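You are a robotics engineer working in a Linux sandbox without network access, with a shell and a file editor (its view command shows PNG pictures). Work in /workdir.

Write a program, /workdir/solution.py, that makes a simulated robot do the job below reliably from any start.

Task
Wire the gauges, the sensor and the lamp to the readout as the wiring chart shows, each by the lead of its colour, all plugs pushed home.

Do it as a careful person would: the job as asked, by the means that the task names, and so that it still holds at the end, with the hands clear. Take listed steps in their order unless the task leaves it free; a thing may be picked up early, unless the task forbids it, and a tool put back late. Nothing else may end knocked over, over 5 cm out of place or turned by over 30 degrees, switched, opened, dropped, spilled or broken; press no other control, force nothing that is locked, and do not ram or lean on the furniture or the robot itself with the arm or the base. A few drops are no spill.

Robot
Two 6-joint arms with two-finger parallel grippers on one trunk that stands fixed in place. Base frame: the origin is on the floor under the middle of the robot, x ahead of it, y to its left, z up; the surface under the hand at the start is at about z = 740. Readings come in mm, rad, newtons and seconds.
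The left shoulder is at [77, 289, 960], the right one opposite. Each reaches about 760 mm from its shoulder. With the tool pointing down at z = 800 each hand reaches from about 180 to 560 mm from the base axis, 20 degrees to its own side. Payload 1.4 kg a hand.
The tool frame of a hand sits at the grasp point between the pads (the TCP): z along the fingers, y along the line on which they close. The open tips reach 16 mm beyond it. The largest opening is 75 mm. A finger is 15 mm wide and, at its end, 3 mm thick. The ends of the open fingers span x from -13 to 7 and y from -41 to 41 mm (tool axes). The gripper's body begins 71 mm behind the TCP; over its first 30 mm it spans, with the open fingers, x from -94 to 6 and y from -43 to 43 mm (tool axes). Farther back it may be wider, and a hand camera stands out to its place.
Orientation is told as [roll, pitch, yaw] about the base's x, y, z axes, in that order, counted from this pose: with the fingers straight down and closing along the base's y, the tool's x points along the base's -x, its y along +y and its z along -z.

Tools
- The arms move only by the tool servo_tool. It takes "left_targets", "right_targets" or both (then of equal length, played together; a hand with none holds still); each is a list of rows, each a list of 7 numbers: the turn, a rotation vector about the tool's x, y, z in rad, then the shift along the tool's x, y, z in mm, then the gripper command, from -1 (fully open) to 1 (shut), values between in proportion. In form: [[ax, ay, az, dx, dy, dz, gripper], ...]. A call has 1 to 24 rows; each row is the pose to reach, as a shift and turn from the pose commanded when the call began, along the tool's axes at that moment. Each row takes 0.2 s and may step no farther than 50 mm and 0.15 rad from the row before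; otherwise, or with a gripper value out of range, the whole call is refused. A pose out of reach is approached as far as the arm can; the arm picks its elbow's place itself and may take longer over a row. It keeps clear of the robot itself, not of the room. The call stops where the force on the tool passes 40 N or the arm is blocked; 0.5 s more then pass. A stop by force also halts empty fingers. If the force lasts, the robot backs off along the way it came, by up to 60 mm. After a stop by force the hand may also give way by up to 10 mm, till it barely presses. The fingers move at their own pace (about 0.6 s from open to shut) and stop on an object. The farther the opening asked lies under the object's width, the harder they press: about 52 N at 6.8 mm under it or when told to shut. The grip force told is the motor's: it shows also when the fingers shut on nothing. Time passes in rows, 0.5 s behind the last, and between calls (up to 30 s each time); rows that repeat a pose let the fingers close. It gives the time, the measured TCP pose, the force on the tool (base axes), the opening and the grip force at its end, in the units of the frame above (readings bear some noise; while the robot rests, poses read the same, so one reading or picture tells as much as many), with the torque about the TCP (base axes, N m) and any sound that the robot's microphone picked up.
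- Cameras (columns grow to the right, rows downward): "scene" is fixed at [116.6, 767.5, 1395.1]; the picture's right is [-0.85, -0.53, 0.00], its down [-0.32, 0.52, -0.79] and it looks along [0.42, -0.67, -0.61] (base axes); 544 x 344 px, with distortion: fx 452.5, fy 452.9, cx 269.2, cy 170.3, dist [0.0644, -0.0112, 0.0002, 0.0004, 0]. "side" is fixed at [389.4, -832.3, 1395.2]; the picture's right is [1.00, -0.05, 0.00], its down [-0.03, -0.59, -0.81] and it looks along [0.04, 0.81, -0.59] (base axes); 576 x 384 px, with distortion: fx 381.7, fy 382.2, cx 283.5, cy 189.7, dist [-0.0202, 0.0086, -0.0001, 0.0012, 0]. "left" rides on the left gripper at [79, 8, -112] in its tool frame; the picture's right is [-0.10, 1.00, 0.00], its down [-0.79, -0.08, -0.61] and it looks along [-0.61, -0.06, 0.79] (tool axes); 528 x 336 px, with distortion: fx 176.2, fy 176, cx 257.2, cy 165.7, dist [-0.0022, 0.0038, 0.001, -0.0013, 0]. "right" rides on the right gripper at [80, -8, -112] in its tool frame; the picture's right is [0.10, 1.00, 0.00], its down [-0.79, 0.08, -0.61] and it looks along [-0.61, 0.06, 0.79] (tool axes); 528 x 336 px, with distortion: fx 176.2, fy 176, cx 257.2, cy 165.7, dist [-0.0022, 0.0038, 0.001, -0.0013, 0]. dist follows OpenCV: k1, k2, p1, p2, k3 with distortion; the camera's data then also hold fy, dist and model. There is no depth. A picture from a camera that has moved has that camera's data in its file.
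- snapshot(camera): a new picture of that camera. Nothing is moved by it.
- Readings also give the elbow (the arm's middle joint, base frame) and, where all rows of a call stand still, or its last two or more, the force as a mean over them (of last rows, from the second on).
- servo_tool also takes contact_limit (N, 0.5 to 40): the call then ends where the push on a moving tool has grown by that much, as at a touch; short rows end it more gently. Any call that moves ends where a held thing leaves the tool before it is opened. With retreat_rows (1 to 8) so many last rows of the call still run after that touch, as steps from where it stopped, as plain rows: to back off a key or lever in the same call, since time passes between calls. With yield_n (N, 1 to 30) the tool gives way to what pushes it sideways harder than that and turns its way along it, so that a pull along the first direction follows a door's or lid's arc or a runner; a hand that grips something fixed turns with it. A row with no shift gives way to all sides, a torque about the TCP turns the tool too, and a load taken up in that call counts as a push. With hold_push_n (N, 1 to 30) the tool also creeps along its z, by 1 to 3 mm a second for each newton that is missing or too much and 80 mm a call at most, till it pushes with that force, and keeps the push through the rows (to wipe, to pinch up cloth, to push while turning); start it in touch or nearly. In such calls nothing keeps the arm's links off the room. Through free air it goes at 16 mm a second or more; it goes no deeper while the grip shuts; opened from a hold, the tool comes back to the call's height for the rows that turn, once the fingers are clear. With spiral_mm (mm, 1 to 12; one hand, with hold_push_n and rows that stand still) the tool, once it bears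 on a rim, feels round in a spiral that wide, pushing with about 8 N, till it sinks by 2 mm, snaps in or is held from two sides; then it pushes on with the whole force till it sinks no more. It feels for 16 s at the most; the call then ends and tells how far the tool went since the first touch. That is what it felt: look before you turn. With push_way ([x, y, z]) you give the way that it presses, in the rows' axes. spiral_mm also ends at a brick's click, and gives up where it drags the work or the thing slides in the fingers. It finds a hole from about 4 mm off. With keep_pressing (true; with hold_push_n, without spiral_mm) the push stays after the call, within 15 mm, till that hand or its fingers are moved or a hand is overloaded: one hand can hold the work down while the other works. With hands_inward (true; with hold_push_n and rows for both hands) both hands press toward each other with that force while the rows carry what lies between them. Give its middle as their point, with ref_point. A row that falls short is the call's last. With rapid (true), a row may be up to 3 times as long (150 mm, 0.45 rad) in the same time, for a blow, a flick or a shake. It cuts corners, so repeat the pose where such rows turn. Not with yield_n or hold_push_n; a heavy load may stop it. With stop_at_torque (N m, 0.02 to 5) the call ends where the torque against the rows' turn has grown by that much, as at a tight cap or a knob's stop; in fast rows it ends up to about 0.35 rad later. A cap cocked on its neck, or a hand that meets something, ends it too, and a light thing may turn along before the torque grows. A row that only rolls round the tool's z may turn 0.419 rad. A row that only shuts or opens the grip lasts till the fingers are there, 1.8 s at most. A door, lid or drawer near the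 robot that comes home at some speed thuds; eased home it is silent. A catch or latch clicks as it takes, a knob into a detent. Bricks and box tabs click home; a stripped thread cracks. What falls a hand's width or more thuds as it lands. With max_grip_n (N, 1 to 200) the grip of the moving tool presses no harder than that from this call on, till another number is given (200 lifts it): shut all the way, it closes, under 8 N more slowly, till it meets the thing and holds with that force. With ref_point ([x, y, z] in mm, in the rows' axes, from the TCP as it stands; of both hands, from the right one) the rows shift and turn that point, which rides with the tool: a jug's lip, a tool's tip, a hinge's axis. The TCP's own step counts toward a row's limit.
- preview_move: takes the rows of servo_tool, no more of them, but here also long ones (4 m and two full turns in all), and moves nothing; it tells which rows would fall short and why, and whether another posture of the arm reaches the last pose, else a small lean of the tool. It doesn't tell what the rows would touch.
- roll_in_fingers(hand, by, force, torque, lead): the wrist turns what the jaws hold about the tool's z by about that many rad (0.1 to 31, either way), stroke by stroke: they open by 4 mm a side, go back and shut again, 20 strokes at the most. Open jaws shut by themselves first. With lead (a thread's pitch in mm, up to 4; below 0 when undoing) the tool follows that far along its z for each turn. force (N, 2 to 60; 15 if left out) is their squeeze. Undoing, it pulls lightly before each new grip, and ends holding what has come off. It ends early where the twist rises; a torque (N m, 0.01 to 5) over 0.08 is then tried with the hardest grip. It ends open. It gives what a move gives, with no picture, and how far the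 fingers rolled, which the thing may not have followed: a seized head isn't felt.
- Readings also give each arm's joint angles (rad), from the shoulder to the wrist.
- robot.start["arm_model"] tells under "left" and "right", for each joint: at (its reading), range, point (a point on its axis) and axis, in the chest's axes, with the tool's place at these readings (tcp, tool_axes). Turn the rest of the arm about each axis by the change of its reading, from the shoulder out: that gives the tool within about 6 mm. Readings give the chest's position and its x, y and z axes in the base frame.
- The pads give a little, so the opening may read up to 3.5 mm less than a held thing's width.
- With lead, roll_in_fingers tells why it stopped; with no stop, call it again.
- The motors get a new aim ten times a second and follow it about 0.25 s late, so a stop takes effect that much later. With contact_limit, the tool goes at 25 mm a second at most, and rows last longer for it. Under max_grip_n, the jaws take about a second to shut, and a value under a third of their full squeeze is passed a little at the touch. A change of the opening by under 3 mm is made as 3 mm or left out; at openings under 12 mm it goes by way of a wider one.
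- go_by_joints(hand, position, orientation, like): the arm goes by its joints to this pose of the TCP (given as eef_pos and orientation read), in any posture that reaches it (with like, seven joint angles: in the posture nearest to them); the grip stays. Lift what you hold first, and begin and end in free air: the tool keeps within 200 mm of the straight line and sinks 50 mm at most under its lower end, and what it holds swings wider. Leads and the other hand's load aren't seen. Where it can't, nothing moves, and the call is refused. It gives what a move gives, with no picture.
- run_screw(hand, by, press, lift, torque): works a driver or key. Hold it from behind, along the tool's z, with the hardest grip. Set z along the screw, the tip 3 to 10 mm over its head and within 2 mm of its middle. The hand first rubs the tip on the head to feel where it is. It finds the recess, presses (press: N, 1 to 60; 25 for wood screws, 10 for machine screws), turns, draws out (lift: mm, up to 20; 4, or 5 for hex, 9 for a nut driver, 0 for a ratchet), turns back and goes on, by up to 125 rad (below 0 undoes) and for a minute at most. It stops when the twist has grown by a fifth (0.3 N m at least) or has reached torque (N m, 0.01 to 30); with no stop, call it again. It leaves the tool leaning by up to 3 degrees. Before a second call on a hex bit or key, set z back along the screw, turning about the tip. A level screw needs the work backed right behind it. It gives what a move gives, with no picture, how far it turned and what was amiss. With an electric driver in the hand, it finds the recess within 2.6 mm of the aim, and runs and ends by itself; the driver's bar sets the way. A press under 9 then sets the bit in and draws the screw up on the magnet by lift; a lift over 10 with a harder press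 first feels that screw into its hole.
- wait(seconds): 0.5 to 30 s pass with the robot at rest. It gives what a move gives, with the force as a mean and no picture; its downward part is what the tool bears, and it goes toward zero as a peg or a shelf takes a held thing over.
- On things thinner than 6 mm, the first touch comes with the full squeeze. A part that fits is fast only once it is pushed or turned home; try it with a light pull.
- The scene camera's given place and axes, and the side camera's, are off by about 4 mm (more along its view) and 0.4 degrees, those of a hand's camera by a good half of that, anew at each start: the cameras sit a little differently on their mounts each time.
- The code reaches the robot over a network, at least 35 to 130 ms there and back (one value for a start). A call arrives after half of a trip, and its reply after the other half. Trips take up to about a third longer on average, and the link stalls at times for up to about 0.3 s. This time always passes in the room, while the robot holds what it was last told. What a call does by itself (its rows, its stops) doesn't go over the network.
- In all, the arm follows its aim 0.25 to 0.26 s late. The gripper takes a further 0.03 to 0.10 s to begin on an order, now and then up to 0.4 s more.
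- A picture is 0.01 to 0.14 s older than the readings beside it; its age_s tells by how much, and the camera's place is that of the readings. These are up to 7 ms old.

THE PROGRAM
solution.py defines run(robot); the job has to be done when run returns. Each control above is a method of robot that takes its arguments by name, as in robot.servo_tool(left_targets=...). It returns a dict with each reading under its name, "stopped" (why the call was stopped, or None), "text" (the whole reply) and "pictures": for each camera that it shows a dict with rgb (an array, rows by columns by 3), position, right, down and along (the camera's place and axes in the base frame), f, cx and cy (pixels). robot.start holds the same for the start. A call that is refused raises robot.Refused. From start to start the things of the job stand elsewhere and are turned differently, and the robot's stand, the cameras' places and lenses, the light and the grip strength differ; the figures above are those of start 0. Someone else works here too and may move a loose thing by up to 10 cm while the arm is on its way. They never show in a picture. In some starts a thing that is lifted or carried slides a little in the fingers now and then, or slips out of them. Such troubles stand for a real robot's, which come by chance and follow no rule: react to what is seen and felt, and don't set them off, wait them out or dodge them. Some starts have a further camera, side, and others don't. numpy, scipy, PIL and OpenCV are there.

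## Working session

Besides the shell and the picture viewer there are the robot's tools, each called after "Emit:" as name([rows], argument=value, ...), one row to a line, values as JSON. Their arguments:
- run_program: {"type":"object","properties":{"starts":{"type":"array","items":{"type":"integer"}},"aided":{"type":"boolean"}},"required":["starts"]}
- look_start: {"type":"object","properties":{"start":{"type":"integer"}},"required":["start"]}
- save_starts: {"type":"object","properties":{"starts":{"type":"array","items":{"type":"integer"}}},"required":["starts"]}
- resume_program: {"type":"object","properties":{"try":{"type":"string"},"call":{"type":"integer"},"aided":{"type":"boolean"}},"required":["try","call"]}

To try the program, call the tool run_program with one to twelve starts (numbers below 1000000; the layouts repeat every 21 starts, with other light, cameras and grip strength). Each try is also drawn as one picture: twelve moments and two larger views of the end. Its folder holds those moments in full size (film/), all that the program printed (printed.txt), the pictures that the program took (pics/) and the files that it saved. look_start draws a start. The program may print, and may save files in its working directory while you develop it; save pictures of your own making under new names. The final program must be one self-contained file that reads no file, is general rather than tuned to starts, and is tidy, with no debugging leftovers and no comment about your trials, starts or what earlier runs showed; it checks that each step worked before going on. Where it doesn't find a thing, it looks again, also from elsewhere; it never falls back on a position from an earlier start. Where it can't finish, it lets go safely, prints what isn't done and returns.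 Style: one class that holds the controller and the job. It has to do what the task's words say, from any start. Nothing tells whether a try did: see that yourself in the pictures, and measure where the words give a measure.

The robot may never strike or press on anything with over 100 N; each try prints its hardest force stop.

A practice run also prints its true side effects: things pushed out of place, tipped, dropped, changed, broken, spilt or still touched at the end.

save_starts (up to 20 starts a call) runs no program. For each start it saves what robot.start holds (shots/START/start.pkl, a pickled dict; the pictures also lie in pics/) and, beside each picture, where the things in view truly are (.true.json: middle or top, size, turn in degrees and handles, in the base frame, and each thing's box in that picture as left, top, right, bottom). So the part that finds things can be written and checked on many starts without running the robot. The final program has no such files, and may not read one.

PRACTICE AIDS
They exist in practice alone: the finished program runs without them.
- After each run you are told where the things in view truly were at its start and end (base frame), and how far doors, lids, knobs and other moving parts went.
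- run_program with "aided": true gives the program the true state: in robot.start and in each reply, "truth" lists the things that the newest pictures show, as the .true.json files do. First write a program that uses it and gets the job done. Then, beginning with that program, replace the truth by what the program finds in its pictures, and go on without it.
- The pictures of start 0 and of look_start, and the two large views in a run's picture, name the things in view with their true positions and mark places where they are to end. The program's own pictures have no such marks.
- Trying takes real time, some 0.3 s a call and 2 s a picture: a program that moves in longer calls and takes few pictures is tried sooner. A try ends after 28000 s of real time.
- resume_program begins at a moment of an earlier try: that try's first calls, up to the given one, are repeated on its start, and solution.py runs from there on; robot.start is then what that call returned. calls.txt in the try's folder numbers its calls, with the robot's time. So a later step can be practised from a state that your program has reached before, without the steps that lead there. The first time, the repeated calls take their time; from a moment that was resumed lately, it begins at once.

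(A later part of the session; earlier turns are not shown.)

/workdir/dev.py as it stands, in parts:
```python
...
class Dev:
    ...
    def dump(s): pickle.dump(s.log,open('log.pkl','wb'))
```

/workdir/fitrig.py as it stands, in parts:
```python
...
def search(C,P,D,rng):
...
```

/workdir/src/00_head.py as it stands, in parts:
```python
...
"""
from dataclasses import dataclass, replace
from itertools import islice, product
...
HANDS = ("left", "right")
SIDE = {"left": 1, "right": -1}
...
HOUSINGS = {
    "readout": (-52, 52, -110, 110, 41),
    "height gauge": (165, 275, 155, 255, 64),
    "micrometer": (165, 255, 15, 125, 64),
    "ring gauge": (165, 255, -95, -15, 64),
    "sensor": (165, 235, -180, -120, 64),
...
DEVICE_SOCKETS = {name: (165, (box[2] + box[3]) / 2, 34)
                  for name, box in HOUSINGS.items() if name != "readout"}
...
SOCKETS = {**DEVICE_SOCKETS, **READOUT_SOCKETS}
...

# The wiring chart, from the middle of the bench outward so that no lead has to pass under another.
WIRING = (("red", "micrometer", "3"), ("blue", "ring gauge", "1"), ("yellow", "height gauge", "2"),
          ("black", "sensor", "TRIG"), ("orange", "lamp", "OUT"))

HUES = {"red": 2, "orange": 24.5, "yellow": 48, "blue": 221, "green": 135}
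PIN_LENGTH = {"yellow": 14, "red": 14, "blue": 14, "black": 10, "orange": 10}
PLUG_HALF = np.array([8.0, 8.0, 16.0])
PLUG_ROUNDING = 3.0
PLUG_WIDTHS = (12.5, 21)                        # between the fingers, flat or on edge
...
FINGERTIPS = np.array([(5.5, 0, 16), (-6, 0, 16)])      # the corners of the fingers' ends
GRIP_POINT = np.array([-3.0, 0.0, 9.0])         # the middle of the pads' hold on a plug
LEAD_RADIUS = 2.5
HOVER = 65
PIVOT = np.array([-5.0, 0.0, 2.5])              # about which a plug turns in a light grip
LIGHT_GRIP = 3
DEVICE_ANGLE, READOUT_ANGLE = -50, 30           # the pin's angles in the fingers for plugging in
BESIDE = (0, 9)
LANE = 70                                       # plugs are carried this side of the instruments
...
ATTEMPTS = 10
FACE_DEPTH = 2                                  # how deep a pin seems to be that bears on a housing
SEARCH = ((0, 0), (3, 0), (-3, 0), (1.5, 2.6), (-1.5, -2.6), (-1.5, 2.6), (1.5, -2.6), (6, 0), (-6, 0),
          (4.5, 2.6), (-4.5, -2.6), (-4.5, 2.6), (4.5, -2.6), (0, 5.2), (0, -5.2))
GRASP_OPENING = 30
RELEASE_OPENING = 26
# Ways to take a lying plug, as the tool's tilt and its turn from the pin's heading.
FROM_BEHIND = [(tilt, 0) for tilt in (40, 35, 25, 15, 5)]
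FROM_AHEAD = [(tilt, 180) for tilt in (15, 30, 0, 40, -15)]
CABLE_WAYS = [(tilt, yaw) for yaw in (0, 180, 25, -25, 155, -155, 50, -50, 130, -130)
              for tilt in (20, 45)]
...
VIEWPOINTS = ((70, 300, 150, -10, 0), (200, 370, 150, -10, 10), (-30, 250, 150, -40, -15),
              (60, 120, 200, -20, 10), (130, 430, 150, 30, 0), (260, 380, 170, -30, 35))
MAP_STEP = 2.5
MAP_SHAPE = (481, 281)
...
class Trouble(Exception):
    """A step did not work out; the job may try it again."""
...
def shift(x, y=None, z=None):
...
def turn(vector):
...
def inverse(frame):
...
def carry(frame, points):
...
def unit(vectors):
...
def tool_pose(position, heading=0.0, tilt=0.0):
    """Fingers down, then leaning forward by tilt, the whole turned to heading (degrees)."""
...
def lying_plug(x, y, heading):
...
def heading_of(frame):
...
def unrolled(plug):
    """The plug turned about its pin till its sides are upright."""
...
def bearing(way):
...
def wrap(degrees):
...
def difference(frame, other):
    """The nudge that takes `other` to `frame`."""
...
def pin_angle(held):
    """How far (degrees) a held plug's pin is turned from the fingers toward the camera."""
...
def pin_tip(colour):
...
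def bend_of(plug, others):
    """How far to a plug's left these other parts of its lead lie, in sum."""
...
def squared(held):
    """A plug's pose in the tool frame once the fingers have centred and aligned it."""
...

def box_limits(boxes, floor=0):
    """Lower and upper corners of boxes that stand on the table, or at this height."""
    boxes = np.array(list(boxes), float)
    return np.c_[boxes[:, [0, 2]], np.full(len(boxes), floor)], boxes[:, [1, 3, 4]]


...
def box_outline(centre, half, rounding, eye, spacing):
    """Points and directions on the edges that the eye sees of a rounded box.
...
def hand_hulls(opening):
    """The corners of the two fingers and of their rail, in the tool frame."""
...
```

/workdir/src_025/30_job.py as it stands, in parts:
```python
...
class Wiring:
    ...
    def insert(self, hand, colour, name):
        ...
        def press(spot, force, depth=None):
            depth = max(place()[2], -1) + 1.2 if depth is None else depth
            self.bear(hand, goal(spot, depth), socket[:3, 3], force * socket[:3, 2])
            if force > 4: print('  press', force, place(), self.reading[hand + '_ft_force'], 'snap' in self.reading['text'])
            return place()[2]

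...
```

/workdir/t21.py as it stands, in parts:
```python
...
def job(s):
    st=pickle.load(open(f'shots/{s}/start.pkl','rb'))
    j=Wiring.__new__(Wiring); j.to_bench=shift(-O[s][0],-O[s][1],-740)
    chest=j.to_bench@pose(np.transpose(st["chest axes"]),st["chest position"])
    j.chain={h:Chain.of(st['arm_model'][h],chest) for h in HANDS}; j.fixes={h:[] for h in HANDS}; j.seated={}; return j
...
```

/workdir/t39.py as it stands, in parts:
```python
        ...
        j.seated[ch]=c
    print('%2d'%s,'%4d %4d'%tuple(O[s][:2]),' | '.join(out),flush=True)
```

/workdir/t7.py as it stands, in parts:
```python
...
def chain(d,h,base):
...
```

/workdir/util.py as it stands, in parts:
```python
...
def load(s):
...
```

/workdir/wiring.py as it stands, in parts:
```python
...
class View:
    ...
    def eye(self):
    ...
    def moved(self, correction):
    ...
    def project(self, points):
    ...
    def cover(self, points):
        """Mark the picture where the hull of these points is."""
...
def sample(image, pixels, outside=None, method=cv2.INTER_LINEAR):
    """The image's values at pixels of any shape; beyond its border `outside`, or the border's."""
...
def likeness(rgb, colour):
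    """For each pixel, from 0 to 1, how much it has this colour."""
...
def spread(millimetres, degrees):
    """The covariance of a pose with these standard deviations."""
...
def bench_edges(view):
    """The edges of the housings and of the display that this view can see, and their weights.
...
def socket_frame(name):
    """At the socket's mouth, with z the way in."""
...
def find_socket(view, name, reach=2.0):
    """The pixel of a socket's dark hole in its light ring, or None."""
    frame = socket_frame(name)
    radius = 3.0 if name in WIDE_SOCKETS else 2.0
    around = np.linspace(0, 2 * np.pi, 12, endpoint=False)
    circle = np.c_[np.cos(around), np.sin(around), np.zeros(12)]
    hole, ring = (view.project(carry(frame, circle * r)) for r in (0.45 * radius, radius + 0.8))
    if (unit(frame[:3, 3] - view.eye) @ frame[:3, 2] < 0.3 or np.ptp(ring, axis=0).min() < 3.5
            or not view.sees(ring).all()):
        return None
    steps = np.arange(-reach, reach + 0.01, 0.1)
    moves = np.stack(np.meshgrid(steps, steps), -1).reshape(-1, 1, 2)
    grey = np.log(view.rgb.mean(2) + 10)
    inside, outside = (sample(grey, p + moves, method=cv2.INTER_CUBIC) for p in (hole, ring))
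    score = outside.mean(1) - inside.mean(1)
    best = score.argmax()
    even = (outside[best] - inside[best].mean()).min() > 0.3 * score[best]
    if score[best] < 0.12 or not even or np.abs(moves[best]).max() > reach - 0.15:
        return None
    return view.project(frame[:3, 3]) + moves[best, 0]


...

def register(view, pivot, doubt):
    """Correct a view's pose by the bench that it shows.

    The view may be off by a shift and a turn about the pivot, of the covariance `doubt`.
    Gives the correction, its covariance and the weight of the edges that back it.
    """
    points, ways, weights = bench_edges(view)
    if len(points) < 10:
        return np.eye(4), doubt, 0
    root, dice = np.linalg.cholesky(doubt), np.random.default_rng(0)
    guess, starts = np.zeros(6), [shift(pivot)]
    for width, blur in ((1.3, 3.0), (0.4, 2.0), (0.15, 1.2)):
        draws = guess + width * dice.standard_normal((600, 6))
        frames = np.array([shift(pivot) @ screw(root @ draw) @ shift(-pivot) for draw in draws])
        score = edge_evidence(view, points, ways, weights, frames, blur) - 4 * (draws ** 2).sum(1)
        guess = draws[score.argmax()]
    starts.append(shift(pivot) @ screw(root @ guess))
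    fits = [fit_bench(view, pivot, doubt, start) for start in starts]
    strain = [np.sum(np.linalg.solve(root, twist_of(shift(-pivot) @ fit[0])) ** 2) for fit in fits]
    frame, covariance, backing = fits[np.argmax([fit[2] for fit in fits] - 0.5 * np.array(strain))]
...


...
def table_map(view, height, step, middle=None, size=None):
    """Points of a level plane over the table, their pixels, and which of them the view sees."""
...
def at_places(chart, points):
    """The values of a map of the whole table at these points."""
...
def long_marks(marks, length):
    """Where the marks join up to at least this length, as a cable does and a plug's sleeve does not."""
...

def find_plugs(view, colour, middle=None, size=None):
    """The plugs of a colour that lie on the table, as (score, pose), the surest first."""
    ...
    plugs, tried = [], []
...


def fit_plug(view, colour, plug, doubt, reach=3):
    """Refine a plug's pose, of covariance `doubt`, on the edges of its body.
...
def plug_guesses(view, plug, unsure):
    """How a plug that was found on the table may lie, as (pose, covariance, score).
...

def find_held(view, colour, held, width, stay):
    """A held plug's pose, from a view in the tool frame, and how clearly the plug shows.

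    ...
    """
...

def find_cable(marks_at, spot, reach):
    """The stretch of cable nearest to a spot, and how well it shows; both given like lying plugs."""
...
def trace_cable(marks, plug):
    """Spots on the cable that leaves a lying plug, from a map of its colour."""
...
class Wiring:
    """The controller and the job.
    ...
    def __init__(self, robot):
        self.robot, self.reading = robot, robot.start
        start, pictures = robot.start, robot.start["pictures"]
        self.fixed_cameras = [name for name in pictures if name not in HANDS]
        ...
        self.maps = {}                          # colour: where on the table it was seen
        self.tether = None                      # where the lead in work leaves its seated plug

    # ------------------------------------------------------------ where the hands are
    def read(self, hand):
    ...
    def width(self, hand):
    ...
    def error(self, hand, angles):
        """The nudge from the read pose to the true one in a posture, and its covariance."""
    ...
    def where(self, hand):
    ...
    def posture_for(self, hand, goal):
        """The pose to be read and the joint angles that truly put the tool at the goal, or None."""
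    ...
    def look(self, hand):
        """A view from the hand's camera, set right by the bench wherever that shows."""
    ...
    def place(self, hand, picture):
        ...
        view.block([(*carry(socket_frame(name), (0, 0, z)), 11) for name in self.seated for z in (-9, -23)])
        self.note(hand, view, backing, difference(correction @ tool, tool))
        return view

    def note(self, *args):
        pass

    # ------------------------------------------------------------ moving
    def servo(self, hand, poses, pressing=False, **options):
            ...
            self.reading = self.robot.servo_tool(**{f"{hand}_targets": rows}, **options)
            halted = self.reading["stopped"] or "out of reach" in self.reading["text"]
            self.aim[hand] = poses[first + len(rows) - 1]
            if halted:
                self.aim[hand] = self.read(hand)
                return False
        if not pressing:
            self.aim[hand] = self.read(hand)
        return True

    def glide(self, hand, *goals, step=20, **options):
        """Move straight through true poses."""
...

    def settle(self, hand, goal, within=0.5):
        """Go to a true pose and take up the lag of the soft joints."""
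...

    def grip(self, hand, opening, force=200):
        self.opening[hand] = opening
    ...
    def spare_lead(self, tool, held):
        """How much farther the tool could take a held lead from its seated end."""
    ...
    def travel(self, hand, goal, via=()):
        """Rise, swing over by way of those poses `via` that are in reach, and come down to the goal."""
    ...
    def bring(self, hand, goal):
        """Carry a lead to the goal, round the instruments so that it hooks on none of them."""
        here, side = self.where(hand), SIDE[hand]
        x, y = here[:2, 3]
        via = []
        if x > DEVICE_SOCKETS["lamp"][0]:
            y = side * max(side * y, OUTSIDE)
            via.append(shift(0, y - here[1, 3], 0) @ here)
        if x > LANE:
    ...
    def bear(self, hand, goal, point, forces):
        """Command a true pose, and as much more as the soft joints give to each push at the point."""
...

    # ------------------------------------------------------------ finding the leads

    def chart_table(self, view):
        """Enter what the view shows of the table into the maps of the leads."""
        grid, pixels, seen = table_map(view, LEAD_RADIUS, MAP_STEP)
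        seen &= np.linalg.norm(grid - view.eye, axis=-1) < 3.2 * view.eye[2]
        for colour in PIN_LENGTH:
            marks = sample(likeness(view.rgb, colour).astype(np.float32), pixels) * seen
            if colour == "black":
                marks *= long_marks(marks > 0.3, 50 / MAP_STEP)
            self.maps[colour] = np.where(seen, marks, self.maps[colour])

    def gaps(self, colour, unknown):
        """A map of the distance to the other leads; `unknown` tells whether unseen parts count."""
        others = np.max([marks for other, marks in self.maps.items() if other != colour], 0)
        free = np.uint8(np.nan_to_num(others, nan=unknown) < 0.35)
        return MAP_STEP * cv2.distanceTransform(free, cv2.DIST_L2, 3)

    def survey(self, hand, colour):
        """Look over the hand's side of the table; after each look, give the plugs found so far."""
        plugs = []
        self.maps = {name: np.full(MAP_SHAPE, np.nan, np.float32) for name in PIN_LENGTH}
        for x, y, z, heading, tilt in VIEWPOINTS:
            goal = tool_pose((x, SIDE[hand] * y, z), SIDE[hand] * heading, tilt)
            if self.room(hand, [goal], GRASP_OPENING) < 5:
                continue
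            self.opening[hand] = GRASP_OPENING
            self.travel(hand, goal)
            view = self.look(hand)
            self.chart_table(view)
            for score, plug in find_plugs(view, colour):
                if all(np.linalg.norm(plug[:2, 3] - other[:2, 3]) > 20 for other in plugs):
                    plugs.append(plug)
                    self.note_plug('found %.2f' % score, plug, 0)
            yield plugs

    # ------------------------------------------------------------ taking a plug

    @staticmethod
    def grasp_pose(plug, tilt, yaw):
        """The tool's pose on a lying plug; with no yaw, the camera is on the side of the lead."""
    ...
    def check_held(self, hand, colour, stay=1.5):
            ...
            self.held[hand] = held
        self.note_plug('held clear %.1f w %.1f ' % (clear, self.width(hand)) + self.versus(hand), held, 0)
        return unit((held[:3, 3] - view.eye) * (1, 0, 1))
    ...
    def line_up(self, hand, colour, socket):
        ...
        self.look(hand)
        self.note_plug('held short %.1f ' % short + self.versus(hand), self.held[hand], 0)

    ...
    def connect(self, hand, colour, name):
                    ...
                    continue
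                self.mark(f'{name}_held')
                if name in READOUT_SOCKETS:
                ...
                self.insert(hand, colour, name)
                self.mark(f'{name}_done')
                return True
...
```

```bash
cd /workdir; sed -i 's/,flush=True//' t39.py; export OMP_NUM_THREADS=1; (python3 t39.py red,yellow,blue -50,-45,-38 > o1.txt &  python3 t39.py blue,yellow,red -45,-30,-10 > o2.txt; wait); cat o1.txt o2.txt
```

```text
[-50, -45, -38]
 0  352   30 3:    -       -   ,   60/7  -165/6 ,   55/9  -135/9 , | 2:   70/6     -   ,   70/9  -165/3 ,   65/9  -165/3 , | 1:    -     165/3 ,    -     165/9 ,    -     165/9 ,
 1  349 -116 3:   55/0  -175/0 ,   55/9  -170/6 ,   60/9  -165/9 , | 2:   65/6  -175/0 ,   60/9  -170/5 ,   65/9  -170/5 , | 1:    -     130/7 ,    -     130/9 ,    -     135/9 ,
 3  405  -70 3:   60/0     -   ,   60/7  -165/6 ,   70/9  -155/9 , | 2:   65/6     -   ,   65/9  -165/3 ,   70/9  -165/3 , | 1:    -     135/6 ,    -     140/9 ,    -     155/9 ,
 4  352  -70 3:   60/0  -175/0 ,   55/9  -170/6 ,   65/9  -160/9 , | 2:   65/6     -   ,   65/9  -170/5 ,   50/9  -170/5 , | 1:    -     135/6 ,    -     135/9 ,    -     140/9 ,
 6  407  -18 3:    -       -   ,   60/7  -160/6 ,   75/9  -155/9 , | 2:   70/6     -   ,   70/9  -160/1 ,   65/9  -160/1 , | 1:    -     165/3 ,    -     160/9 ,    -     155/9 ,
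 7  351  -26 3:   60/0     -   ,   60/7  -170/6 ,   50/9  -140/9 , | 2:   65/6     -   ,   65/9  -165/3 ,   50/9  -170/3 , | 1:    -     165/3 ,    -     165/9 ,    -     150/9 ,
 9  299   25 3:    -       -   ,   60/7  -150/1 ,   50/9  -140/9 , | 2:   70/6     -   ,   70/9     -   ,   50/9  -170/5 , | 1:    -       -   ,    -       -   ,    -     160/9 ,
11  301   -9 3:   60/0     -   ,   60/7  -150/1 ,   45/9  -140/9 , | 2:   65/6     -   ,   65/9     -   ,   50/9  -170/5 , | 1:    -       -   ,    -     145/7 ,    -     150/9 ,
12  356   82 3:    -       -   ,   60/5  -160/6 ,   60/9  -125/9 , | 2:   80/6     -   ,   70/9  -160/1 ,   65/9  -160/1 , | 1:    -     165/3 ,    -     165/9 ,    -     170/9 ,
16  407  -33 3:   60/0     -   ,   60/7  -160/6 ,   70/9  -155/9 , | 2:   65/6     -   ,   70/9  -165/2 ,   65/9  -165/2 , | 1:    -     165/3 ,    -     160/9 ,    -     155/9 ,
17  351   82 3:    -       -   ,   60/5  -160/6 ,   60/9  -125/9 , | 2:   80/6     -   ,   70/9  -160/1 ,   65/9  -160/1 , | 1:    -     165/3 ,    -     165/9 ,    -     165/9 ,
18  371   62 3:    -       -   ,   60/6  -160/6 ,   60/9  -130/9 , | 2:   75/6     -   ,   70/9  -160/1 ,   65/9  -160/1 , | 1:    -     165/3 ,    -     165/9 ,    -     165/9 ,
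19  304 -124 3:   55/2     -   ,   55/9  -155/2 ,   55/9  -170/9 , | 2:   60/6     -   ,   55/9     -   ,   45/9  -175/7 , | 1:    -     125/7 ,    -     130/9 ,    -     135/9 ,
[-45, -30, -10]
 0  352   30 1:  -50/9   165/9 ,  -55/9   165/9 ,  -50/8   155/8 , | 2:    -    -160/6 ,   25/0  -125/9 ,  -10/8  -125/8 , | 3:    -    -165/6 ,   30/0  -130/9 ,   -5/7  -130/8 ,
 1  349 -116 1:  -50/9   130/9 ,  -50/9   130/9 ,  -50/8   130/8 , | 2:    -    -170/6 ,    -    -160/9 ,   30/3  -140/8 , | 3:    -    -170/6 ,    -    -160/9 ,    -    -160/8 ,
 3  405  -70 1:  -55/8   140/9 ,  -65/9   145/9 ,  -45/8   125/8 , | 2:    -    -160/6 ,    -    -150/9 ,    -    -135/8 , | 3:    -    -165/6 ,    -    -160/9 ,    -    -150/8 ,
 4  352  -70 1:  -50/9   135/9 ,  -50/9   135/9 ,  -50/8   135/8 , | 2:    -    -170/6 ,    -    -145/9 ,   15/4  -140/8 , | 3:    -    -170/6 ,    -    -155/9 ,   30/3  -140/8 ,
 6  407  -18 1:  -60/7   160/9 ,  -70/9   150/9 ,  -60/8   150/8 , | 2:    -    -160/6 ,    -    -135/9 ,   30/3  -130/8 , | 3:    -    -160/6 ,    -    -150/9 ,    -    -130/8 ,
 7  351  -26 1:  -50/9   165/9 ,  -55/9   150/9 ,  -50/8   150/8 , | 2:    -    -165/6 ,   30/0  -130/9 ,    0/6  -135/8 , | 3:    -    -170/6 ,    -    -145/9 ,   15/4  -140/8 ,
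 9  299   25 1:  -45/9     -   ,  -50/9   160/9 ,  -30/8   145/8 , | 2:    -    -150/1 ,   10/3  -140/9 ,  -40/8  -135/8 , | 3:    -    -150/1 ,   15/3  -135/9 ,  -10/8  -135/8 ,
11  301   -9 1:  -45/9   145/7 ,  -45/9   155/9 ,  -40/8   145/8 , | 2:    -    -150/1 ,   15/3  -135/9 ,  -10/8  -135/8 , | 3:    -    -150/1 ,   20/1  -140/9 ,  -10/8  -140/8 ,
12  356   82 1:  -55/9   165/9 ,  -60/9   170/9 ,    -       -   , | 2:    -    -155/5 ,   25/0  -120/9 ,  -40/8  -120/8 , | 3:    -    -160/6 ,   25/0  -120/9 ,  -60/8  -125/8 ,
16  407  -33 1:  -60/7   160/9 ,  -70/9   155/9 ,  -60/8   145/8 , | 2:    -    -160/6 ,    -    -140/9 ,   30/1  -135/8 , | 3:    -    -160/6 ,    -    -150/9 ,    -    -135/8 ,
17  351   82 1:  -55/9   165/9 ,  -60/9   170/9 ,  -65/4   175/5 , | 2:    -    -155/5 ,   25/0  -120/9 ,  -30/8  -120/8 , | 3:    -    -160/6 ,   25/0  -120/9 ,  -60/8  -125/8 ,
18  371   62 1:  -55/9   165/9 ,  -60/9   165/9 ,  -65/5   170/6 , | 2:    -    -155/5 ,   30/0  -120/9 ,  -60/8  -120/8 , | 3:    -    -160/6 ,    -    -125/9 ,   -5/7  -125/8 ,
19  304 -124 1:  -50/9   130/9 ,  -55/9   135/9 ,  -50/8   135/8 , | 2:    -    -155/2 ,   30/0  -155/9 ,   15/4  -150/8 , | 3:    -    -155/2 ,    -    -170/9 ,   30/3  -155/8 ,
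```

```bash
cd /workdir; ls runs/024_start0 | grep -v look; python3 lg2.py 024 | tail -60; cat lg2.py
```

```text
calls.txt
film
film.png
log.txt
pics
printed.txt
solution.py
state_1_held.pkl
state_1_up.pkl
== 024_start0
found 1.00 [70.73 -262.41 8] heading -51.0
found 0.88 [142.85 -54.27 8] heading 12.0
option True pick (40, 0)
table [3.61 3.29 3.29 3.14 1.71] roll 0 [72.63 -264.53 8.21] heading -47.6 pitch -1.1 roll 0.0
held w 15.1 [-1.51 -0.58 14.1] alpha -48.7 [0.08 -0.57]
MARK 1_held call 180 t 211.1
pivot 1.8 7.0 | 3.3 6.9 | 5.2 7.0 | 1.8 4.4 | -1.0 5.1 | -0.3 4.7 | -0.4 4.0
held [5.05 0 9.26] alpha -9.4
held clear 3.4 w 14.8 true-est [-0.3 0.2 0.6] tilt 39 est 39 [4.17 0 8.71] alpha -11.4
MARK 1_up call 195 t 229.0
held clear 2.7 w 14.8 true-est [-2.5 -1.2 -0.6] tilt 1 est 12 [7.67 0 10.96] alpha 0.6
held clear 3.7 w 14.8 true-est [-0 -0.6 0.3] tilt 12 est 12 [4.99 0 9.35] alpha -11.4
press 6 [-0.31 8.26 1.77] [0.5, 0.6, 9.2]
held short -0.2 [4.86 0 9.55] alpha -11.4
held clear 2.9 w 14.8 true-est [-1.3 -0.4 -0.2] tilt 1 est 7 [6.1 0 10.33] alpha -5.4
press 6 [-1.53 -0.79 3.57] [-0.6, -1.1, 7.1] | 6 [-4.55 -2.21 2.96] [1.2, 1.3, 7.8] | 6 [2.22 -2.03 3.8] [0.4, -1.3, 8.0] | 6 [-0.08 1.95 2.95] [-1.5, 0.2, 8.3] | 6 [-0.65 -5.47 3.4] [-1.4, -1.4, 5.7] | 6 [-9.05 -1.85 3.05] [0.3, 0.9, 6.6] | 6 [6.3 -1.9 3.06] [1.2, -0.2, 9.3] | 6 [-5.56 2.8 2.93] [1.1, 0.4, 8.4] | 6 [2.58 -5.58 2.98] [0.4, -0.5, 6.6] | 6 [-2.75 -5.28 3.05] [0.9, 0.0, 10.1] | 6 [1.76 2.63 2.91] [-0.9, -0.9, 6.2]
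Trying again: the blue pin did not find its socket.
import sys,glob,re
for run in sys.argv[1:]:
  for f in sorted(glob.glob(f'/workdir/runs/{run}*/log.txt')):
    print('==',f.split('/')[-2]); out=[]
    for l in open(f):
        l=l.rstrip().replace('[0. 0.] share 0.00','').replace('pitch 0.0 roll 0.0 share 0.00','').replace(' share 0.00','')
        l=re.sub(r' \(the readings are from after.*','',l); l=re.sub(r'\s+',' ',l).strip().replace('[ ','[').replace(' ]',']').replace('. ',' ').replace('.]',']')
        if l.startswith(('look','down','cable','pinched')): continue
        if l.startswith('table') and out and out[-1].startswith('table'): out.pop()
        if l.startswith(('press','pivot')):
            l=l.replace(' False','').replace(' True','!').replace('true ','T')
            if out and out[-1][:5]==l[:5]: out[-1]+=' |'+l[5:]; continue
        out.append(l)
    print('\n'.join(out))
```

```bash
cd /workdir; cp -r src src_027; python3 - <<'E'
import re
s=open('src/30_job.py').read()
head=s[:s.index("    # ------------------------------------------------------------ finding the leads")]
head=head.replace('''        self.tether = None                      # where the lead in work leaves its seated plug
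''','''        self.colour = None                      # of the lead in work
        self.tether = None                      # where that lead leaves its seated plug
        self.heard = set()
''')
head=head.replace('''        self.note(hand, view, backing, difference(correction @ tool, tool))
        return view

    def note(self, *args):
        pass
''','''        return view
''')
head=head.replace('''            halted = self.reading["stopped"] or "out of reach" in self.reading["text"]
            self.aim[hand] = poses[first + len(rows) - 1]
            if halted:
                self.aim[hand] = self.read(hand)
                return False
        if not pressing:
            self.aim[hand] = self.read(hand)
        return True
''','''            text = self.reading["text"]
            self.heard.update(sound for sound in ("snap", "pop") if sound in text.partition("heard")[2])
            halted = self.reading["stopped"] or "out of reach" in text
            self.aim[hand] = self.read(hand) if halted else poses[first + len(rows) - 1]
            if self.held[hand] is not None and self.width(hand) < THINNEST:
                self.held[hand] = None
                raise Trouble(f"the {self.colour} lead has slipped out")
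            if halted:
                return False
        if not pressing:
            self.aim[hand] = self.read(hand)
        return True
''')
i=head.index("    def settle(");k=head.index("    def grip(")
head=head[:i]+head[k:]
head=head.replace('''        x, y = here[:2, 3]
        via = []
        if x > DEVICE_SOCKETS["lamp"][0]:''','''        x, y = here[:2, 3]
        via = []
        if self.tether is not None:
            return self.travel(hand, goal)
        if x > DEVICE_SOCKETS["lamp"][0]:''')
tail='''    # ------------------------------------------------------------ finding the leads

    def chart_table(self, view):
        """Enter what the view shows of the table into the maps of the leads."""
        grid, pixels, seen = table_map(view, LEAD_RADIUS, MAP_STEP)
        seen &= np.linalg.norm(grid - view.eye, axis=-1) < 3.2 * view.eye[2]
        for colour in PIN_LENGTH:
            marks = sample(likeness(view.rgb, colour).astype(np.float32), pixels) * seen
            if colour == "black":
                marks *= long_marks(marks > 0.3, 50 / MAP_STEP)
            self.maps[colour] = np.where(seen, marks, self.maps[colour])

    def gaps(self, unknown):
        """A map of the distance to the other leads; `unknown` tells whether unseen parts count."""
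        others = np.max([marks for colour, marks in self.maps.items() if colour != self.colour], 0)
        free = np.uint8(np.nan_to_num(others, nan=unknown) < 0.35)
        return MAP_STEP * cv2.distanceTransform(free, cv2.DIST_L2, 3)

    def survey(self, hand):
        """Look over the hand's side of the table; after each look, give the plugs found so far."""
        plugs = []
        self.maps = {name: np.full(MAP_SHAPE, np.nan, np.float32) for name in PIN_LENGTH}
        for x, y, z, heading, tilt in VIEWPOINTS:
            goal = tool_pose((x, SIDE[hand] * y, z), SIDE[hand] * heading, tilt)
            if self.room(hand, [goal], GRASP_OPENING) < 5:
                continue
            self.opening[hand] = GRASP_OPENING
            self.travel(hand, goal)
            view = self.look(hand)
            self.chart_table(view)
            for _, plug in find_plugs(view, self.colour):
                if all(np.linalg.norm(plug[:2, 3] - other[:2, 3]) > 20 for other in plugs):
                    plugs.append(plug)
            yield plugs

    # ------------------------------------------------------------ taking a plug

    @staticmethod
    def grasp_pose(plug, tilt, yaw):
        """The tool's pose on a lying plug; with no yaw, the camera is on the side of the lead."""
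        tool = tool_pose((0, 0, 0), heading_of(plug) + yaw, tilt)
        across = carry(plug, (0, 0, -3)) - carry(tool, GRIP_POINT)
        return shift(*across[:2], plug[2, 3] - 6 - carry(tool, FINGERTIPS)[:, 2].min()) @ tool

    def plan_grasp(self, hand, plug, ways, margin=3):
        """The first of these ways that has room, or None."""
        for way in ways:
            tool = self.grasp_pose(plug, *way)
            outward = shift(*3 * margin * unit(tool[:2, 3] - self.chain[hand].points[0, :2]), HOVER)
            if (self.room(hand, [tool, shift(0, 0, HOVER) @ tool], GRASP_OPENING) > margin
                    and self.posture_for(hand, outward @ tool)):
                return way
        return None

    def pick(self, hand, plug, way):
        """Come down on a lying plug, looking again on the way, and lift it."""
        colour = self.colour
        self.opening[hand] = GRASP_OPENING
        self.travel(hand, shift(0, 0, HOVER) @ self.grasp_pose(plug, *way))
        view = self.look(hand)
        found = find_plugs(view, colour, plug[:2, 3], 26)
        if not found or found[0][1][:3, 2] @ plug[:3, 2] < 0.8:
            raise Trouble(f"the {colour} plug is not where it was")
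        guesses = plug_guesses(view, found[0][1], self.error(hand, self.angles(hand))[1][2, 2])
        for height in (30, 17, 0, None):
            for k, (plug, doubt, score) in enumerate(guesses):
                plug, doubt, share = fit_plug(view, colour, plug, doubt + spread(0.6, 1))
                guesses[k] = (plug, doubt, score + share)
            plug = unrolled(max(guesses, key=lambda guess: guess[2])[0])
            if height is None:
                break
            tool = self.grasp_pose(plug, *way)
            if self.room(hand, [tool], GRASP_OPENING) < -1:
                raise Trouble(f"there is no room round the {colour} plug")
            self.glide(hand, shift(0, 0, height) @ tool, step=10)
            view = self.look(hand)
        held = inverse(self.where(hand)) @ plug
        self.grip(hand, 0)
        if not self.holds_plug(hand):
            raise Trouble(f"the fingers missed the {colour} plug")
        self.held[hand] = squared(held)
        self.glide(hand, shift(0, 0, 45) @ tool)

    def holds_plug(self, hand):
        return PLUG_WIDTHS[0] < self.width(hand) < PLUG_WIDTHS[1]

    def pinch(self, hand, plug, spot, way):
        """Take a lead by its cable, at a spot that is given like a lying plug."""
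        self.opening[hand] = GRASP_OPENING + 0.3 * abs(wrap(2 * way[1]) / 2)
        self.travel(hand, shift(0, 0, HOVER) @ self.grasp_pose(spot, *way))
        for height in (25, 10):
            view = self.look(hand)
            tint = likeness(view.rgb, self.colour).astype(np.float32)
            score, spot = find_cable(lambda points: sample(tint, view.project(points)), spot, 16)
            if score < 0.3:
                raise Trouble(f"the {self.colour} lead is not where it was")
            tool = self.grasp_pose(spot, *way)
            self.glide(hand, shift(0, 0, height) @ tool, step=10)
        for height in range(4, -17, -3):
            self.glide(hand, shift(0, 0, height) @ tool, pressing=True)
            if self.where(hand)[2, 3] - tool[2, 3] > height + 2.2:
                break
        self.grip(hand, 0)
        if not THINNEST < self.width(hand) < 7:
            raise Trouble(f"the fingers missed the {self.colour} lead")
        ahead = lying_plug(*tool[:2, 3], heading_of(tool) - 180 * (abs(way[1]) > 90))
        self.held[hand] = squared(inverse(tool) @ ahead
                                  @ shift(0, 0, np.linalg.norm(plug[:2, 3] - spot[:2, 3])))
        self.glide(hand, shift(0, 0, 20) @ tool)

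    def plan_rest(self, hand):
        """The tool's pose to lay the held plug in a free place, where it can be taken from behind."""
        gaps, held = self.gaps(1), self.held[hand]
        now, shoulder = self.where(hand), self.chain[hand].points[0]
        flip = 180 * (pin_angle(held) > 45)
        slope = np.radians(0 if flip else max(0, pin_angle(held) + 45))
        laid = (shift(min(0, 5 - 30 * np.sin(slope)), 0, 0) @ turn([0, slope, 0])
                @ turn([0, 0, np.radians(flip)]) @ inverse(held))
        options = []
        for x, y, roll in product(range(-60, 141, 20), range(140, 441, 20), range(-90, 91, 15)):
            place = np.array([x, SIDE[hand] * y])
            plug = lying_plug(*place, bearing(place - shoulder[:2]) + roll)
            tool = plug @ laid
            free = at_places(gaps, carry(plug, [(0, 0, z) for z in (-40, -20, 0, 20)]))
            cost = (4 * max(0, 32 - free[1:].min()) + max(0, 15 - free[0])
                    + 0.5 * abs(wrap(heading_of(tool) - heading_of(now)))
                    + 0.12 * np.linalg.norm(tool[:2, 3] - now[:2, 3])
                    + 0.5 * max(0, abs(roll) - 55) + 0.5 * max(0, SIDE[hand] * roll - 30)
                    + 3 * max(0, 45 - self.spare_lead(tool, held)))
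            if abs(wrap(roll + flip)) <= 105:
                options.append((cost, plug))
        for _, plug in sorted(options, key=lambda option: option[0])[:400]:
            tools = (self.grasp_pose(plug, 35, 0), plug @ laid)
            if self.room(hand, [*tools, *(shift(0, 0, 90) @ tool for tool in tools)], 80) > 8:
                return plug @ laid
        raise Trouble(f"there is no place to lay the {self.colour} plug")

    def put_down(self, hand):
        tool = self.plan_rest(hand)
        self.bring(hand, shift(0, 0, 30) @ tool)
        self.look(hand)
        self.glide(hand, shift(0, 0, 1) @ tool, step=10)
        self.let_go(hand, GRASP_OPENING)
        self.glide(hand, shift(0, 0, 40) @ tool)

    def let_go(self, hand, opening):
        self.held[hand] = None
        self.grip(hand, opening)

    def options(self, hand, plugs):
        """What can be done with these plugs, the best first, as (ready, action, arguments).

        A lead keeps its bend.  It is first taken by the plug from which it bends outward, so that
        the other one comes to lie on the open table.
        """
        gaps, marks = self.gaps(0), np.nan_to_num(self.maps[self.colour])
        behind = FROM_BEHIND[self.tether is None:]
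        leads = [(plug, trace_cable(marks, plug)) for plug in plugs]
        inward = [self.tether is None and SIDE[hand] * bend_of(plug, spots + plugs) < 0
                  for plug, spots in leads]
        for wrong in (False, True):
            chosen = [lead for lead, flag in zip(leads, inward) if flag == wrong]
            for ways, (plug, _) in product((behind, FROM_AHEAD), chosen):
                way = self.plan_grasp(hand, plug, ways)
                if way:
                    yield ways is behind and not wrong, self.pick, (plug, way)
            for margin, (plug, spots) in product((10, 2), chosen):
                for spot in spots:
                    way = (at_places(gaps, spot[:3, 3]) > 12
                           and self.plan_grasp(hand, spot, CABLE_WAYS, margin))
                    if way:
                        yield False, self.pinch, (plug, spot, way)
                        break

    def fetch(self, hand, skip):
        """Take a loose plug from behind, or else lay it better; tells which was done.

        So many of the best options are skipped, since they have just failed.
        """
        plugs = []
        for plugs in self.survey(hand):
            best = next(self.options(hand, plugs), (False,))
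            if best[0] or len(plugs) >= (2 if self.tether is None else 1):
                break
        options = list(islice(self.options(hand, plugs), skip + 1))
        if not options:
            raise Trouble(f"no {self.colour} plug is found within reach")
        ready, action, arguments = options[skip % len(options)]
        action(hand, *arguments)
        if not ready:
            self.put_down(hand)
        return ready

    # ------------------------------------------------------------ the plug in the fingers

    def check_held(self, hand, stay=1.5):
        """Measure the plug's pose in the fingers anew; gives the line of sight to it."""
        view = self.look(hand).moved(inverse(self.where(hand)))
        if not self.holds_plug(hand):
            raise Trouble(f"the {self.colour} plug has slipped out")
        held, clear = find_held(view, self.colour, self.held[hand], self.width(hand), stay)
        if clear > 1:
            self.held[hand] = held
        return unit((held[:3, 3] - view.eye) * (1, 0, 1))

    def pivot(self, hand, target):
        """Turn the held plug to this pin angle, in a light grip, against the readout's end."""
        held, side, tip = self.held[hand], SIDE[hand], pin_tip(self.colour)
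        first, wall = pin_angle(held), HOUSINGS["readout"][3] + 1

        def tool(angle, gap=0):
            lean = np.interp(angle, (-100, -50, -10), (92, 55, 35))
            pin = tool_pose((-25, side * (wall + gap), 22), -side * 90, lean)
            return pin @ inverse(pivoted(held, angle) @ tip)

        def overshoot(angle):
            return abs(side * (self.where(hand) @ pivoted(held, angle) @ tip)[1, 3] - wall)

        self.bring(hand, tool(first, 14))
        self.look(hand)
        self.glide(hand, tool(first, 3))
        self.grip(hand, 0, LIGHT_GRIP)
        for angles in np.linspace(first, target, 2 * int(1.5 + (target - first) / 16)).reshape(-1, 2):
            self.glide(hand, *map(tool, angles), step=5)
        for _ in range(4):
            self.glide(hand, tool(target))
            if side * difference(self.where(hand), tool(target))[1] < 1.5:
                break
        self.grip(hand, 0)
        self.held[hand] = pivoted(held, min(np.arange(first, target + 15), key=overshoot))
        self.glide(hand, tool(target, 10), shift(0, 0, 40) @ tool(target, 10))
        self.check_held(hand, 0)

    def plan_socket(self, hand, name, held):
        """The socket's frame, turned about its axis to suit the arm, and the room that it has there."""
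        def room(frame):
            tools = [frame @ shift(0, 0, z) @ inverse(held) for z in (-16, -55)]
            return np.clip(self.room(hand, tools, RELEASE_OPENING), -1, 10)

        if name in DEVICE_SOCKETS:
            return socket_frame(name), room(socket_frame(name))
        headings = np.arange(-195, 111, 5)
        frames = [tool_pose(SOCKETS[name], SIDE[hand] * heading) for heading in headings]
        rooms = np.array([room(frame) for frame in frames])
        rating = rooms + np.convolve(rooms, np.ones(5) / 5, "same") - 9 * (headings < -90) * (rooms > 0)
        best = np.argmax(np.where(rooms > 0, rating + 20, rooms))
        return frames[best], rooms[best]

    def prepare(self, hand, name):
        """Turn the plug in the fingers, if need be, till the hand has room at the socket."""
        for _ in range(3):
            held = self.held[hand]
            socket, room = self.plan_socket(hand, name, held)
            if room > ROOM_TO_PLUG:
                return socket
            targets = (angle for angle in PIN_ANGLES if angle > pin_angle(held) + 3
                       and self.plan_socket(hand, name, pivoted(held, angle - 3))[1] > ROOM_TO_PLUG)
            target = next(targets, None)
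            if target is None:
                break
            self.pivot(hand, target)
        raise Trouble(f"there is no room for the {hand} hand at socket {name}")

    # ------------------------------------------------------------ plugging in

    def pin_goal(self, hand, socket, place):
        """The tool's pose that has the pin's tip at a place in the socket's frame."""
        return socket @ shift(place) @ inverse(self.held[hand] @ pin_tip(self.colour))

    def pin_place(self, hand, socket):
        return (inverse(socket) @ self.where(hand) @ self.held[hand] @ pin_tip(self.colour))[:3, 3]

    def press(self, hand, socket, spot, force, wiggle=0):
        """Push the pin on at a spot, with a sideways force that goes round; gives its depth."""
        depth = max(self.pin_place(hand, socket)[2], -1) + 1.2 * np.sign(force + 0.1)
        around = np.linspace(0, 2 * np.pi, 6, endpoint=False) if wiggle else []
        forces = [(wiggle * np.cos(a), wiggle * np.sin(a), force) for a in around] + [(0, 0, force)]
        self.bear(hand, self.pin_goal(hand, socket, (*spot, depth)), socket[:3, 3],
                  np.array(forces) @ socket[:3, :3].T)
        return self.pin_place(hand, socket)[2]

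    def probe(self, hand, socket, spot):
        """How deep the pin goes at this spot under a light push."""
        for depth in (-8, -4):
            self.glide(hand, self.pin_goal(hand, socket, (*spot, depth)))
        for force in (0, 2):
            depth = self.press(hand, socket, spot, force)
        for _ in range(8):
            before, depth = depth, self.press(hand, socket, spot, 4)
            if depth < before + 0.7:
                break
        return self.press(hand, socket, spot, 6)

    def back_off(self, hand, socket, depth):
        """Take the push off the pin and draw it back to this depth."""
        place = (*self.pin_place(hand, socket)[:2], depth)
        self.bear(hand, self.pin_goal(hand, socket, place), socket[:3, 3], np.zeros((1, 3)))

    def line_up(self, hand, socket):
        """Bring the pin before the socket, and feel how far off the housing's face is."""
        self.bring(hand, self.pin_goal(hand, socket, (0, 0, -30)))
        self.check_held(hand)
        self.glide(hand, self.pin_goal(hand, socket, (0, 0, -14)))
        sight = self.check_held(hand)
        short = self.probe(hand, socket, BESIDE) - FACE_DEPTH
        self.back_off(hand, socket, short - 6)
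        self.held[hand] = squared(shift(-short * sight / (sight @ self.held[hand][:3, 2]))
                                  @ self.held[hand])
        self.look(hand)
        return short

    def push_home(self, hand, socket):
        """Push harder and harder while the pin goes in; tells whether it has snapped home."""
        spot = self.pin_place(hand, socket)[:2]
        self.heard.discard("snap")
        for force in PUSHES:
            home = "snap" in self.heard
            depth = self.press(hand, socket, spot, force, WIGGLE)
            if home or self.reading["stopped"] or not 0.3 * force + 0.5 < depth < 26:
                break
        self.press(hand, socket, spot, 0)
        return "snap" in self.heard

    def insert(self, hand, name):
        """Feel for the socket with the held plug, push that home and let go."""
        socket = self.prepare(hand, name)
        self.line_up(hand, socket)
        for spot in SEARCH:
            if self.probe(hand, socket, spot) > FACE_DEPTH + 2 and self.push_home(hand, socket):
                break
            self.back_off(hand, socket, -6)
        else:
            self.glide(hand, self.pin_goal(hand, socket, (0, 0, -25)))
            raise Trouble(f"the {self.colour} pin did not find its socket")
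        self.let_go(hand, RELEASE_OPENING)
        self.seated[name] = self.colour
        self.glide(hand, shift(0, 0, 15) @ self.where(hand) @ shift(0, 0, -30))

    # ------------------------------------------------------------ the job

    def connect(self, hand, name):
        """Put a loose plug of the lead in work into the socket; tells whether that worked."""
        failures = 0
        for _ in range(ATTEMPTS):
            try:
                if self.fetch(hand, failures):
                    self.insert(hand, name)
                    return True
                failures = 0
            except Trouble as trouble:
                print(f"Trying again: {trouble}.")
                failures += 1
                self.recover(hand)
        return False

    def recover(self, hand):
        """Lay down whatever the hand still holds, and lift the hand clear."""
        with suppress(Trouble):
            if self.held[hand] is not None:
                self.put_down(hand)
        if self.opening[hand] == 0:
            self.let_go(hand, GRASP_OPENING)

    def park(self, hand):
        self.opening[hand] = GRASP_OPENING
        self.travel(hand, tool_pose((-60, SIDE[hand] * 420, 200), SIDE[hand] * 10))

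    def wire_lead(self, hand, colour, device, channel):
        self.colour, self.tether = colour, None
        if device in self.seated or self.connect(hand, device):
            self.tether = np.subtract(DEVICE_SOCKETS[device], (44, 0, 0))
            if channel not in self.seated:
                self.connect(hand, channel)

    def wire(self):
        for hand in HANDS:
            self.look(hand)
            self.park(hand)
        for hand in HANDS:
            for lead in WIRING[hand]:
                self.wire_lead(hand, *lead)
            self.park(hand)
'''
open('src/30_job.py','w').write(head+tail)
h=open('src/00_head.py').read()
h=h.replace('''# The wiring chart, from the middle of the bench outward so that no lead has to pass under another.
WIRING = (("red", "micrometer", "3"), ("blue", "ring gauge", "1"), ("yellow", "height gauge", "2"),
          ("black", "sensor", "TRIG"), ("orange", "lamp", "OUT"))
''','''# The wiring chart, in an order that leaves each hand room beside the plugs that are already in.
WIRING = {"left": (("red", "micrometer", "3"), ("yellow", "height gauge", "2")),
          "right": (("blue", "ring gauge", "1"), ("black", "sensor", "TRIG"), ("orange", "lamp", "OUT"))}
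''')
h=h.replace('''DEVICE_ANGLE, READOUT_ANGLE = -50, 30           # the pin's angles in the fingers for plugging in
''','''PIN_ANGLES = (-47, -39, -32, -22, -10)          # to which a plug may be turned in the fingers
ROOM_TO_PLUG = 2
THINNEST = 1.5                                  # fingers closer than this hold nothing
PUSHES = (10, 14, 18, 22, 26, 30, 33)
WIGGLE = 3
''')
h=h.replace("FROM_BEHIND = [(tilt, 0) for tilt in (40, 35, 25, 15, 5)]","FROM_BEHIND = [(tilt, 0) for tilt in (46, 40, 35, 25, 15, 5)]")
h=h.replace("RELEASE_OPENING = 26","RELEASE_OPENING = 25")
h=h.replace("from dataclasses import","from contextlib import suppress\nfrom dataclasses import")
h=h.replace('''def box_limits(''','''def pivoted(held, angle):
    """A plug's pose in the tool frame once it has turned between the pads to this pin angle."""
    return shift(PIVOT) @ turn([0, np.radians(angle - pin_angle(held)), 0]) @ shift(-PIVOT) @ held


def box_limits(''')
open('src/00_head.py','w').write(h)
E
cat > src/40_run.py <<'E'


def run(robot):
    Wiring(robot).wire()
E
cat > harness.py <<'E'
"""Development wrapper: logs, overlays, states for resuming."""
import re, pickle, os, glob, numpy as np, cv2, time
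import wiring
from wiring import *
import builtins
LOG=[None]
def print(*a):
    if LOG[0] is None: builtins.print(*a)
    else: builtins.print(*a,file=LOG[0],flush=True)
wiring.print=print
np.set_printoptions(precision=1,suppress=True,linewidth=220)
LAST={}
def tap(name):
    f=getattr(wiring,name)
    def g(*a,**k): LAST[name]=r=f(*a,**k); return r
    setattr(wiring,name,g)
for n in ('register','find_held','find_plugs','find_cable'): tap(n)
def overlay(view,k=2,extra=(),edges=True):
    im=cv2.resize((255*(view.rgb/255)**.75).astype(np.uint8),None,fx=k,fy=k,interpolation=cv2.INTER_CUBIC)
    def dots(P,c):
        for u in (view.project(P)+.5)*k-.5:
            if np.isfinite(u).all() and abs(u).max()<5000: cv2.circle(im,tuple(int(round(x*16)) for x in u),12,c,-1,cv2.LINE_AA,4)
    if edges:
        P=bench_edges(view)[0]
        if len(P): dots(P,(255,0,255))
        dots(np.array([p for p in SOCKETS.values() if (p-view.eye)@view.frame[:3,2]>20]).reshape(-1,3),(0,255,0))
    for plug in extra:
        dots(carry(plug,box_outline(np.zeros(3),PLUG_HALF,PLUG_ROUNDING,carry(inverse(plug),view.eye),3)[0]),(0,255,255)); dots(carry(plug,[(0,0,z) for z in (18,22,26,30)]),(255,255,0))
    return im
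class Spy:
    def __init__(s,robot,job): s._r=robot; s._j=job; s.start=robot.start; s.Refused=robot.Refused; s.n=0; s.truth=None
    def __getattr__(s,name):
        f=getattr(s._r,name)
        def call(**kw):
            r=f(**kw); s.n+=1; s.truth=r.get('truth')
            m=re.search(r'heard[^\n]*',r['text'])
            if m: print('   SOUND',s.n,m[0][:70])
            if r.get('stopped'): print('   STOP',s.n,r['stopped'])
            elif 'out of reach' in r['text']: print('   REACH',s.n)
            return r
        return call
def lie(p): return '%s h%.0f'%(p[:2,3].round(),heading_of(p))
def hd(p): return '%s a%.0f'%(p[[0,2],3],pin_angle(p))
class Dev(Wiring):
    def __init__(s,robot,state=None):
        spy=Spy(robot,s); s.k=0; LOG[0]=open('log.txt','w')
        if state:
            s.__dict__.update(pickle.load(open(glob.glob(f'/workdir/runs/{state[0]}*/state_{state[1]}.pkl')[0],'rb'))); s.robot=spy; spy.n=s.calls
        else: super().__init__(spy); pickle.dump(robot.start,open('start.pkl','wb'))
    def mark(s,name):
        s.calls=s.robot.n; print('MARK',name,'call',s.calls,'t',s.reading['t'],'look',s.k)
        d={k:v for k,v in s.__dict__.items() if k not in('robot','last','raw')}; d['reading']={k:v for k,v in s.reading.items() if k!='pictures'}
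        pickle.dump(d,open(f'state_{name}.pkl','wb'))
    def place(s,hand,picture):
        tool=s.where(hand); view=super().place(hand,picture); c,_,backing=LAST['register']; corr=difference(c@tool,tool)
        s.k+=1; s.last=view
        print(f'  look {s.k} {hand} call {s.robot.n} backing',round(backing),'corr',corr[:3],np.degrees(corr[3:]),s.versus(hand))
        v=replace(view,rgb=view.rgb.astype(np.uint8),blocked=view.blocked.astype(np.uint8))
        pickle.dump(dict(view=v,raw={k:x for k,x in picture.items() if k!='rgb'},reading={k:x for k,x in s.reading.items() if k!='pictures'},hand=hand,tool=s.where(hand),read=s.read(hand),held=s.held[hand],truth=s.truth(),colour=s.colour,mount=s.mounting[hand],width=s.width(hand),seated=dict(s.seated)),open(f'look_{s.k:03d}.pkl','wb'))
        return view
    def truth(s):
        if not s.robot.truth: return []
        O=pickle.load(open('/workdir/O.pkl','rb'))[int(os.getcwd().split('start')[-1].split('_')[0])%21]
        return [(t['name'],np.array(t['centre'])-(*O[:2],740),t['yaw'],t['tilt']) for t in s.robot.truth if t['name'].endswith('plug')]
    def versus(s,hand):
        T=s.truth()
        if not T or s.held[hand] is None: return ''
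        P=s.where(hand)@s.held[hand]; t=min(T,key=lambda t:np.linalg.norm(t[1]-P[:3,3]))
        mid=(PIN_LENGTH[t[0].split()[0]]-12)/2
        return 'T-e %s tilt %d/%.0f'%((carry(inverse(P),t[1])-(0,0,mid)).round(1),t[3],np.degrees(np.arccos(abs(P[2,2]))))
    def survey(s,hand):
        for plugs in super().survey(hand):
            print('  survey',s.k,*['%.2f %s;'%(c,lie(p)) for c,p in LAST['find_plugs']]); yield plugs
    def pick(s,hand,plug,way):
        print('  PICK',lie(plug),way); super().pick(hand,plug,way); print('  held',s.k,'w',s.width(hand),hd(s.held[hand]),s.versus(hand))
    def pinch(s,hand,plug,spot,way):
        print('  PINCH',lie(plug),'at',lie(spot),way); super().pinch(hand,plug,spot,way); print('  held',s.k,'w',s.width(hand))
    def plan_rest(s,hand):
        t=super().plan_rest(hand); print('  REST',lie(t@s.held[hand])); return t
    def check_held(s,hand,*a):
        r=super().check_held(hand,*a); print('  check',s.k,'clear %.1f w'%LAST['find_held'][1],s.width(hand),hd(LAST['find_held'][0]),s.versus(hand)); return r
    def pivot(s,hand,target):
        print('  PIVOT',target); super().pivot(hand,target)
    def prepare(s,hand,name):
        s.mark(f'{name}_held'); f=super().prepare(hand,name); print('  socket',name,'heading %.0f'%heading_of(f)); return f
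    def line_up(s,hand,socket):
        r=super().line_up(hand,socket); print('  short %.1f'%r,hd(s.held[hand]),s.versus(hand)); return r
    def insert(s,hand,name):
        super().insert(hand,name); s.mark(f'{name}_done')
    def press(s,hand,socket,spot,force,*a):
        r=super().press(hand,socket,spot,force,*a)
        T=[t for t in s.truth() if t[0].startswith(s.colour)]; tr=''
        if T:
            t=min(T,key=lambda t:np.linalg.norm(t[1]-socket[:3,3])); tr='true %s %d'%((carry(inverse(socket),t[1])+(0,0,16+PIN_LENGTH[s.colour]-(PIN_LENGTH[s.colour]-12)/2)).round(),t[3])
        if abs(force)>4: print('  press',force,s.pin_place(hand,socket).round(1),'F',(s.reading[hand+'_ft_force']@socket[:3,:3]).round(),'snap' in s.reading['text'],tr)
        return r
def getlook(run,k):
    d=pickle.load(open(glob.glob(f'/workdir/runs/{run}*/look_{k:03d}.pkl')[0],'rb')); v=d['view']; d['view']=replace(v,rgb=v.rgb.astype(np.float32),blocked=v.blocked.astype(np.float32))
    for c in hand_hulls(d['width']): d['view'].cover(carry(d['tool'],c))
    return d
E
sh build.sh; python3 -m pyflakes wiring.py 2>/dev/null; cat > t40.py <<'E'
from t21 import *
for s in (0,2,9,12,16,19):
    j=job(s); out=[]
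    for hand in HANDS:
      for c,dev,ch in WIRING[hand]:
        j.seated[dev]=c
        plug=lying_plug(0,0,0); held=squared(inverse(j.grasp_pose(plug,46,0))@plug)
        t=time.time(); f,r=j.plan_socket(hand,ch,held); out.append('%s h%.0f r%.1f'%(ch,heading_of(f),r)); j.seated[ch]=c
    print(s,*out,'%.1fs'%(time.time()-t))
E
python3 t40.py; grep -rh "heard" runs/02[0-5]*/log.txt runs/02*/calls.txt | head -5
```

```text
0 3 h60 r8.6 2 h75 r10.0 1 h165 r10.0 TRIG h-60 r10.0 OUT h-70 r10.0 0.5s
2 3 h55 r10.0 2 h60 r10.0 1 h135 r10.0 TRIG h-65 r10.0 OUT h-75 r10.0 0.5s
9 3 h60 r8.6 2 h75 r10.0 1 h150 r2.3 TRIG h-55 r10.0 OUT h-70 r10.0 0.5s
12 3 h60 r7.5 2 h80 r10.0 1 h165 r10.0 TRIG h-60 r10.0 OUT h-70 r10.0 0.4s
16 3 h60 r8.6 2 h75 r10.0 1 h155 r10.0 TRIG h-70 r10.0 OUT h-70 r10.0 0.5s
19 3 h55 r10.0 2 h60 r10.0 1 h135 r10.0 TRIG h-55 r10.0 OUT h-75 r10.0 0.5s
```

```bash
cd /workdir; cat > solution.py <<'E'
import sys; sys.path.insert(0,'/workdir')
from harness import *
def run(robot): Dev(robot).wire()
E
```

```text
(no output)
```

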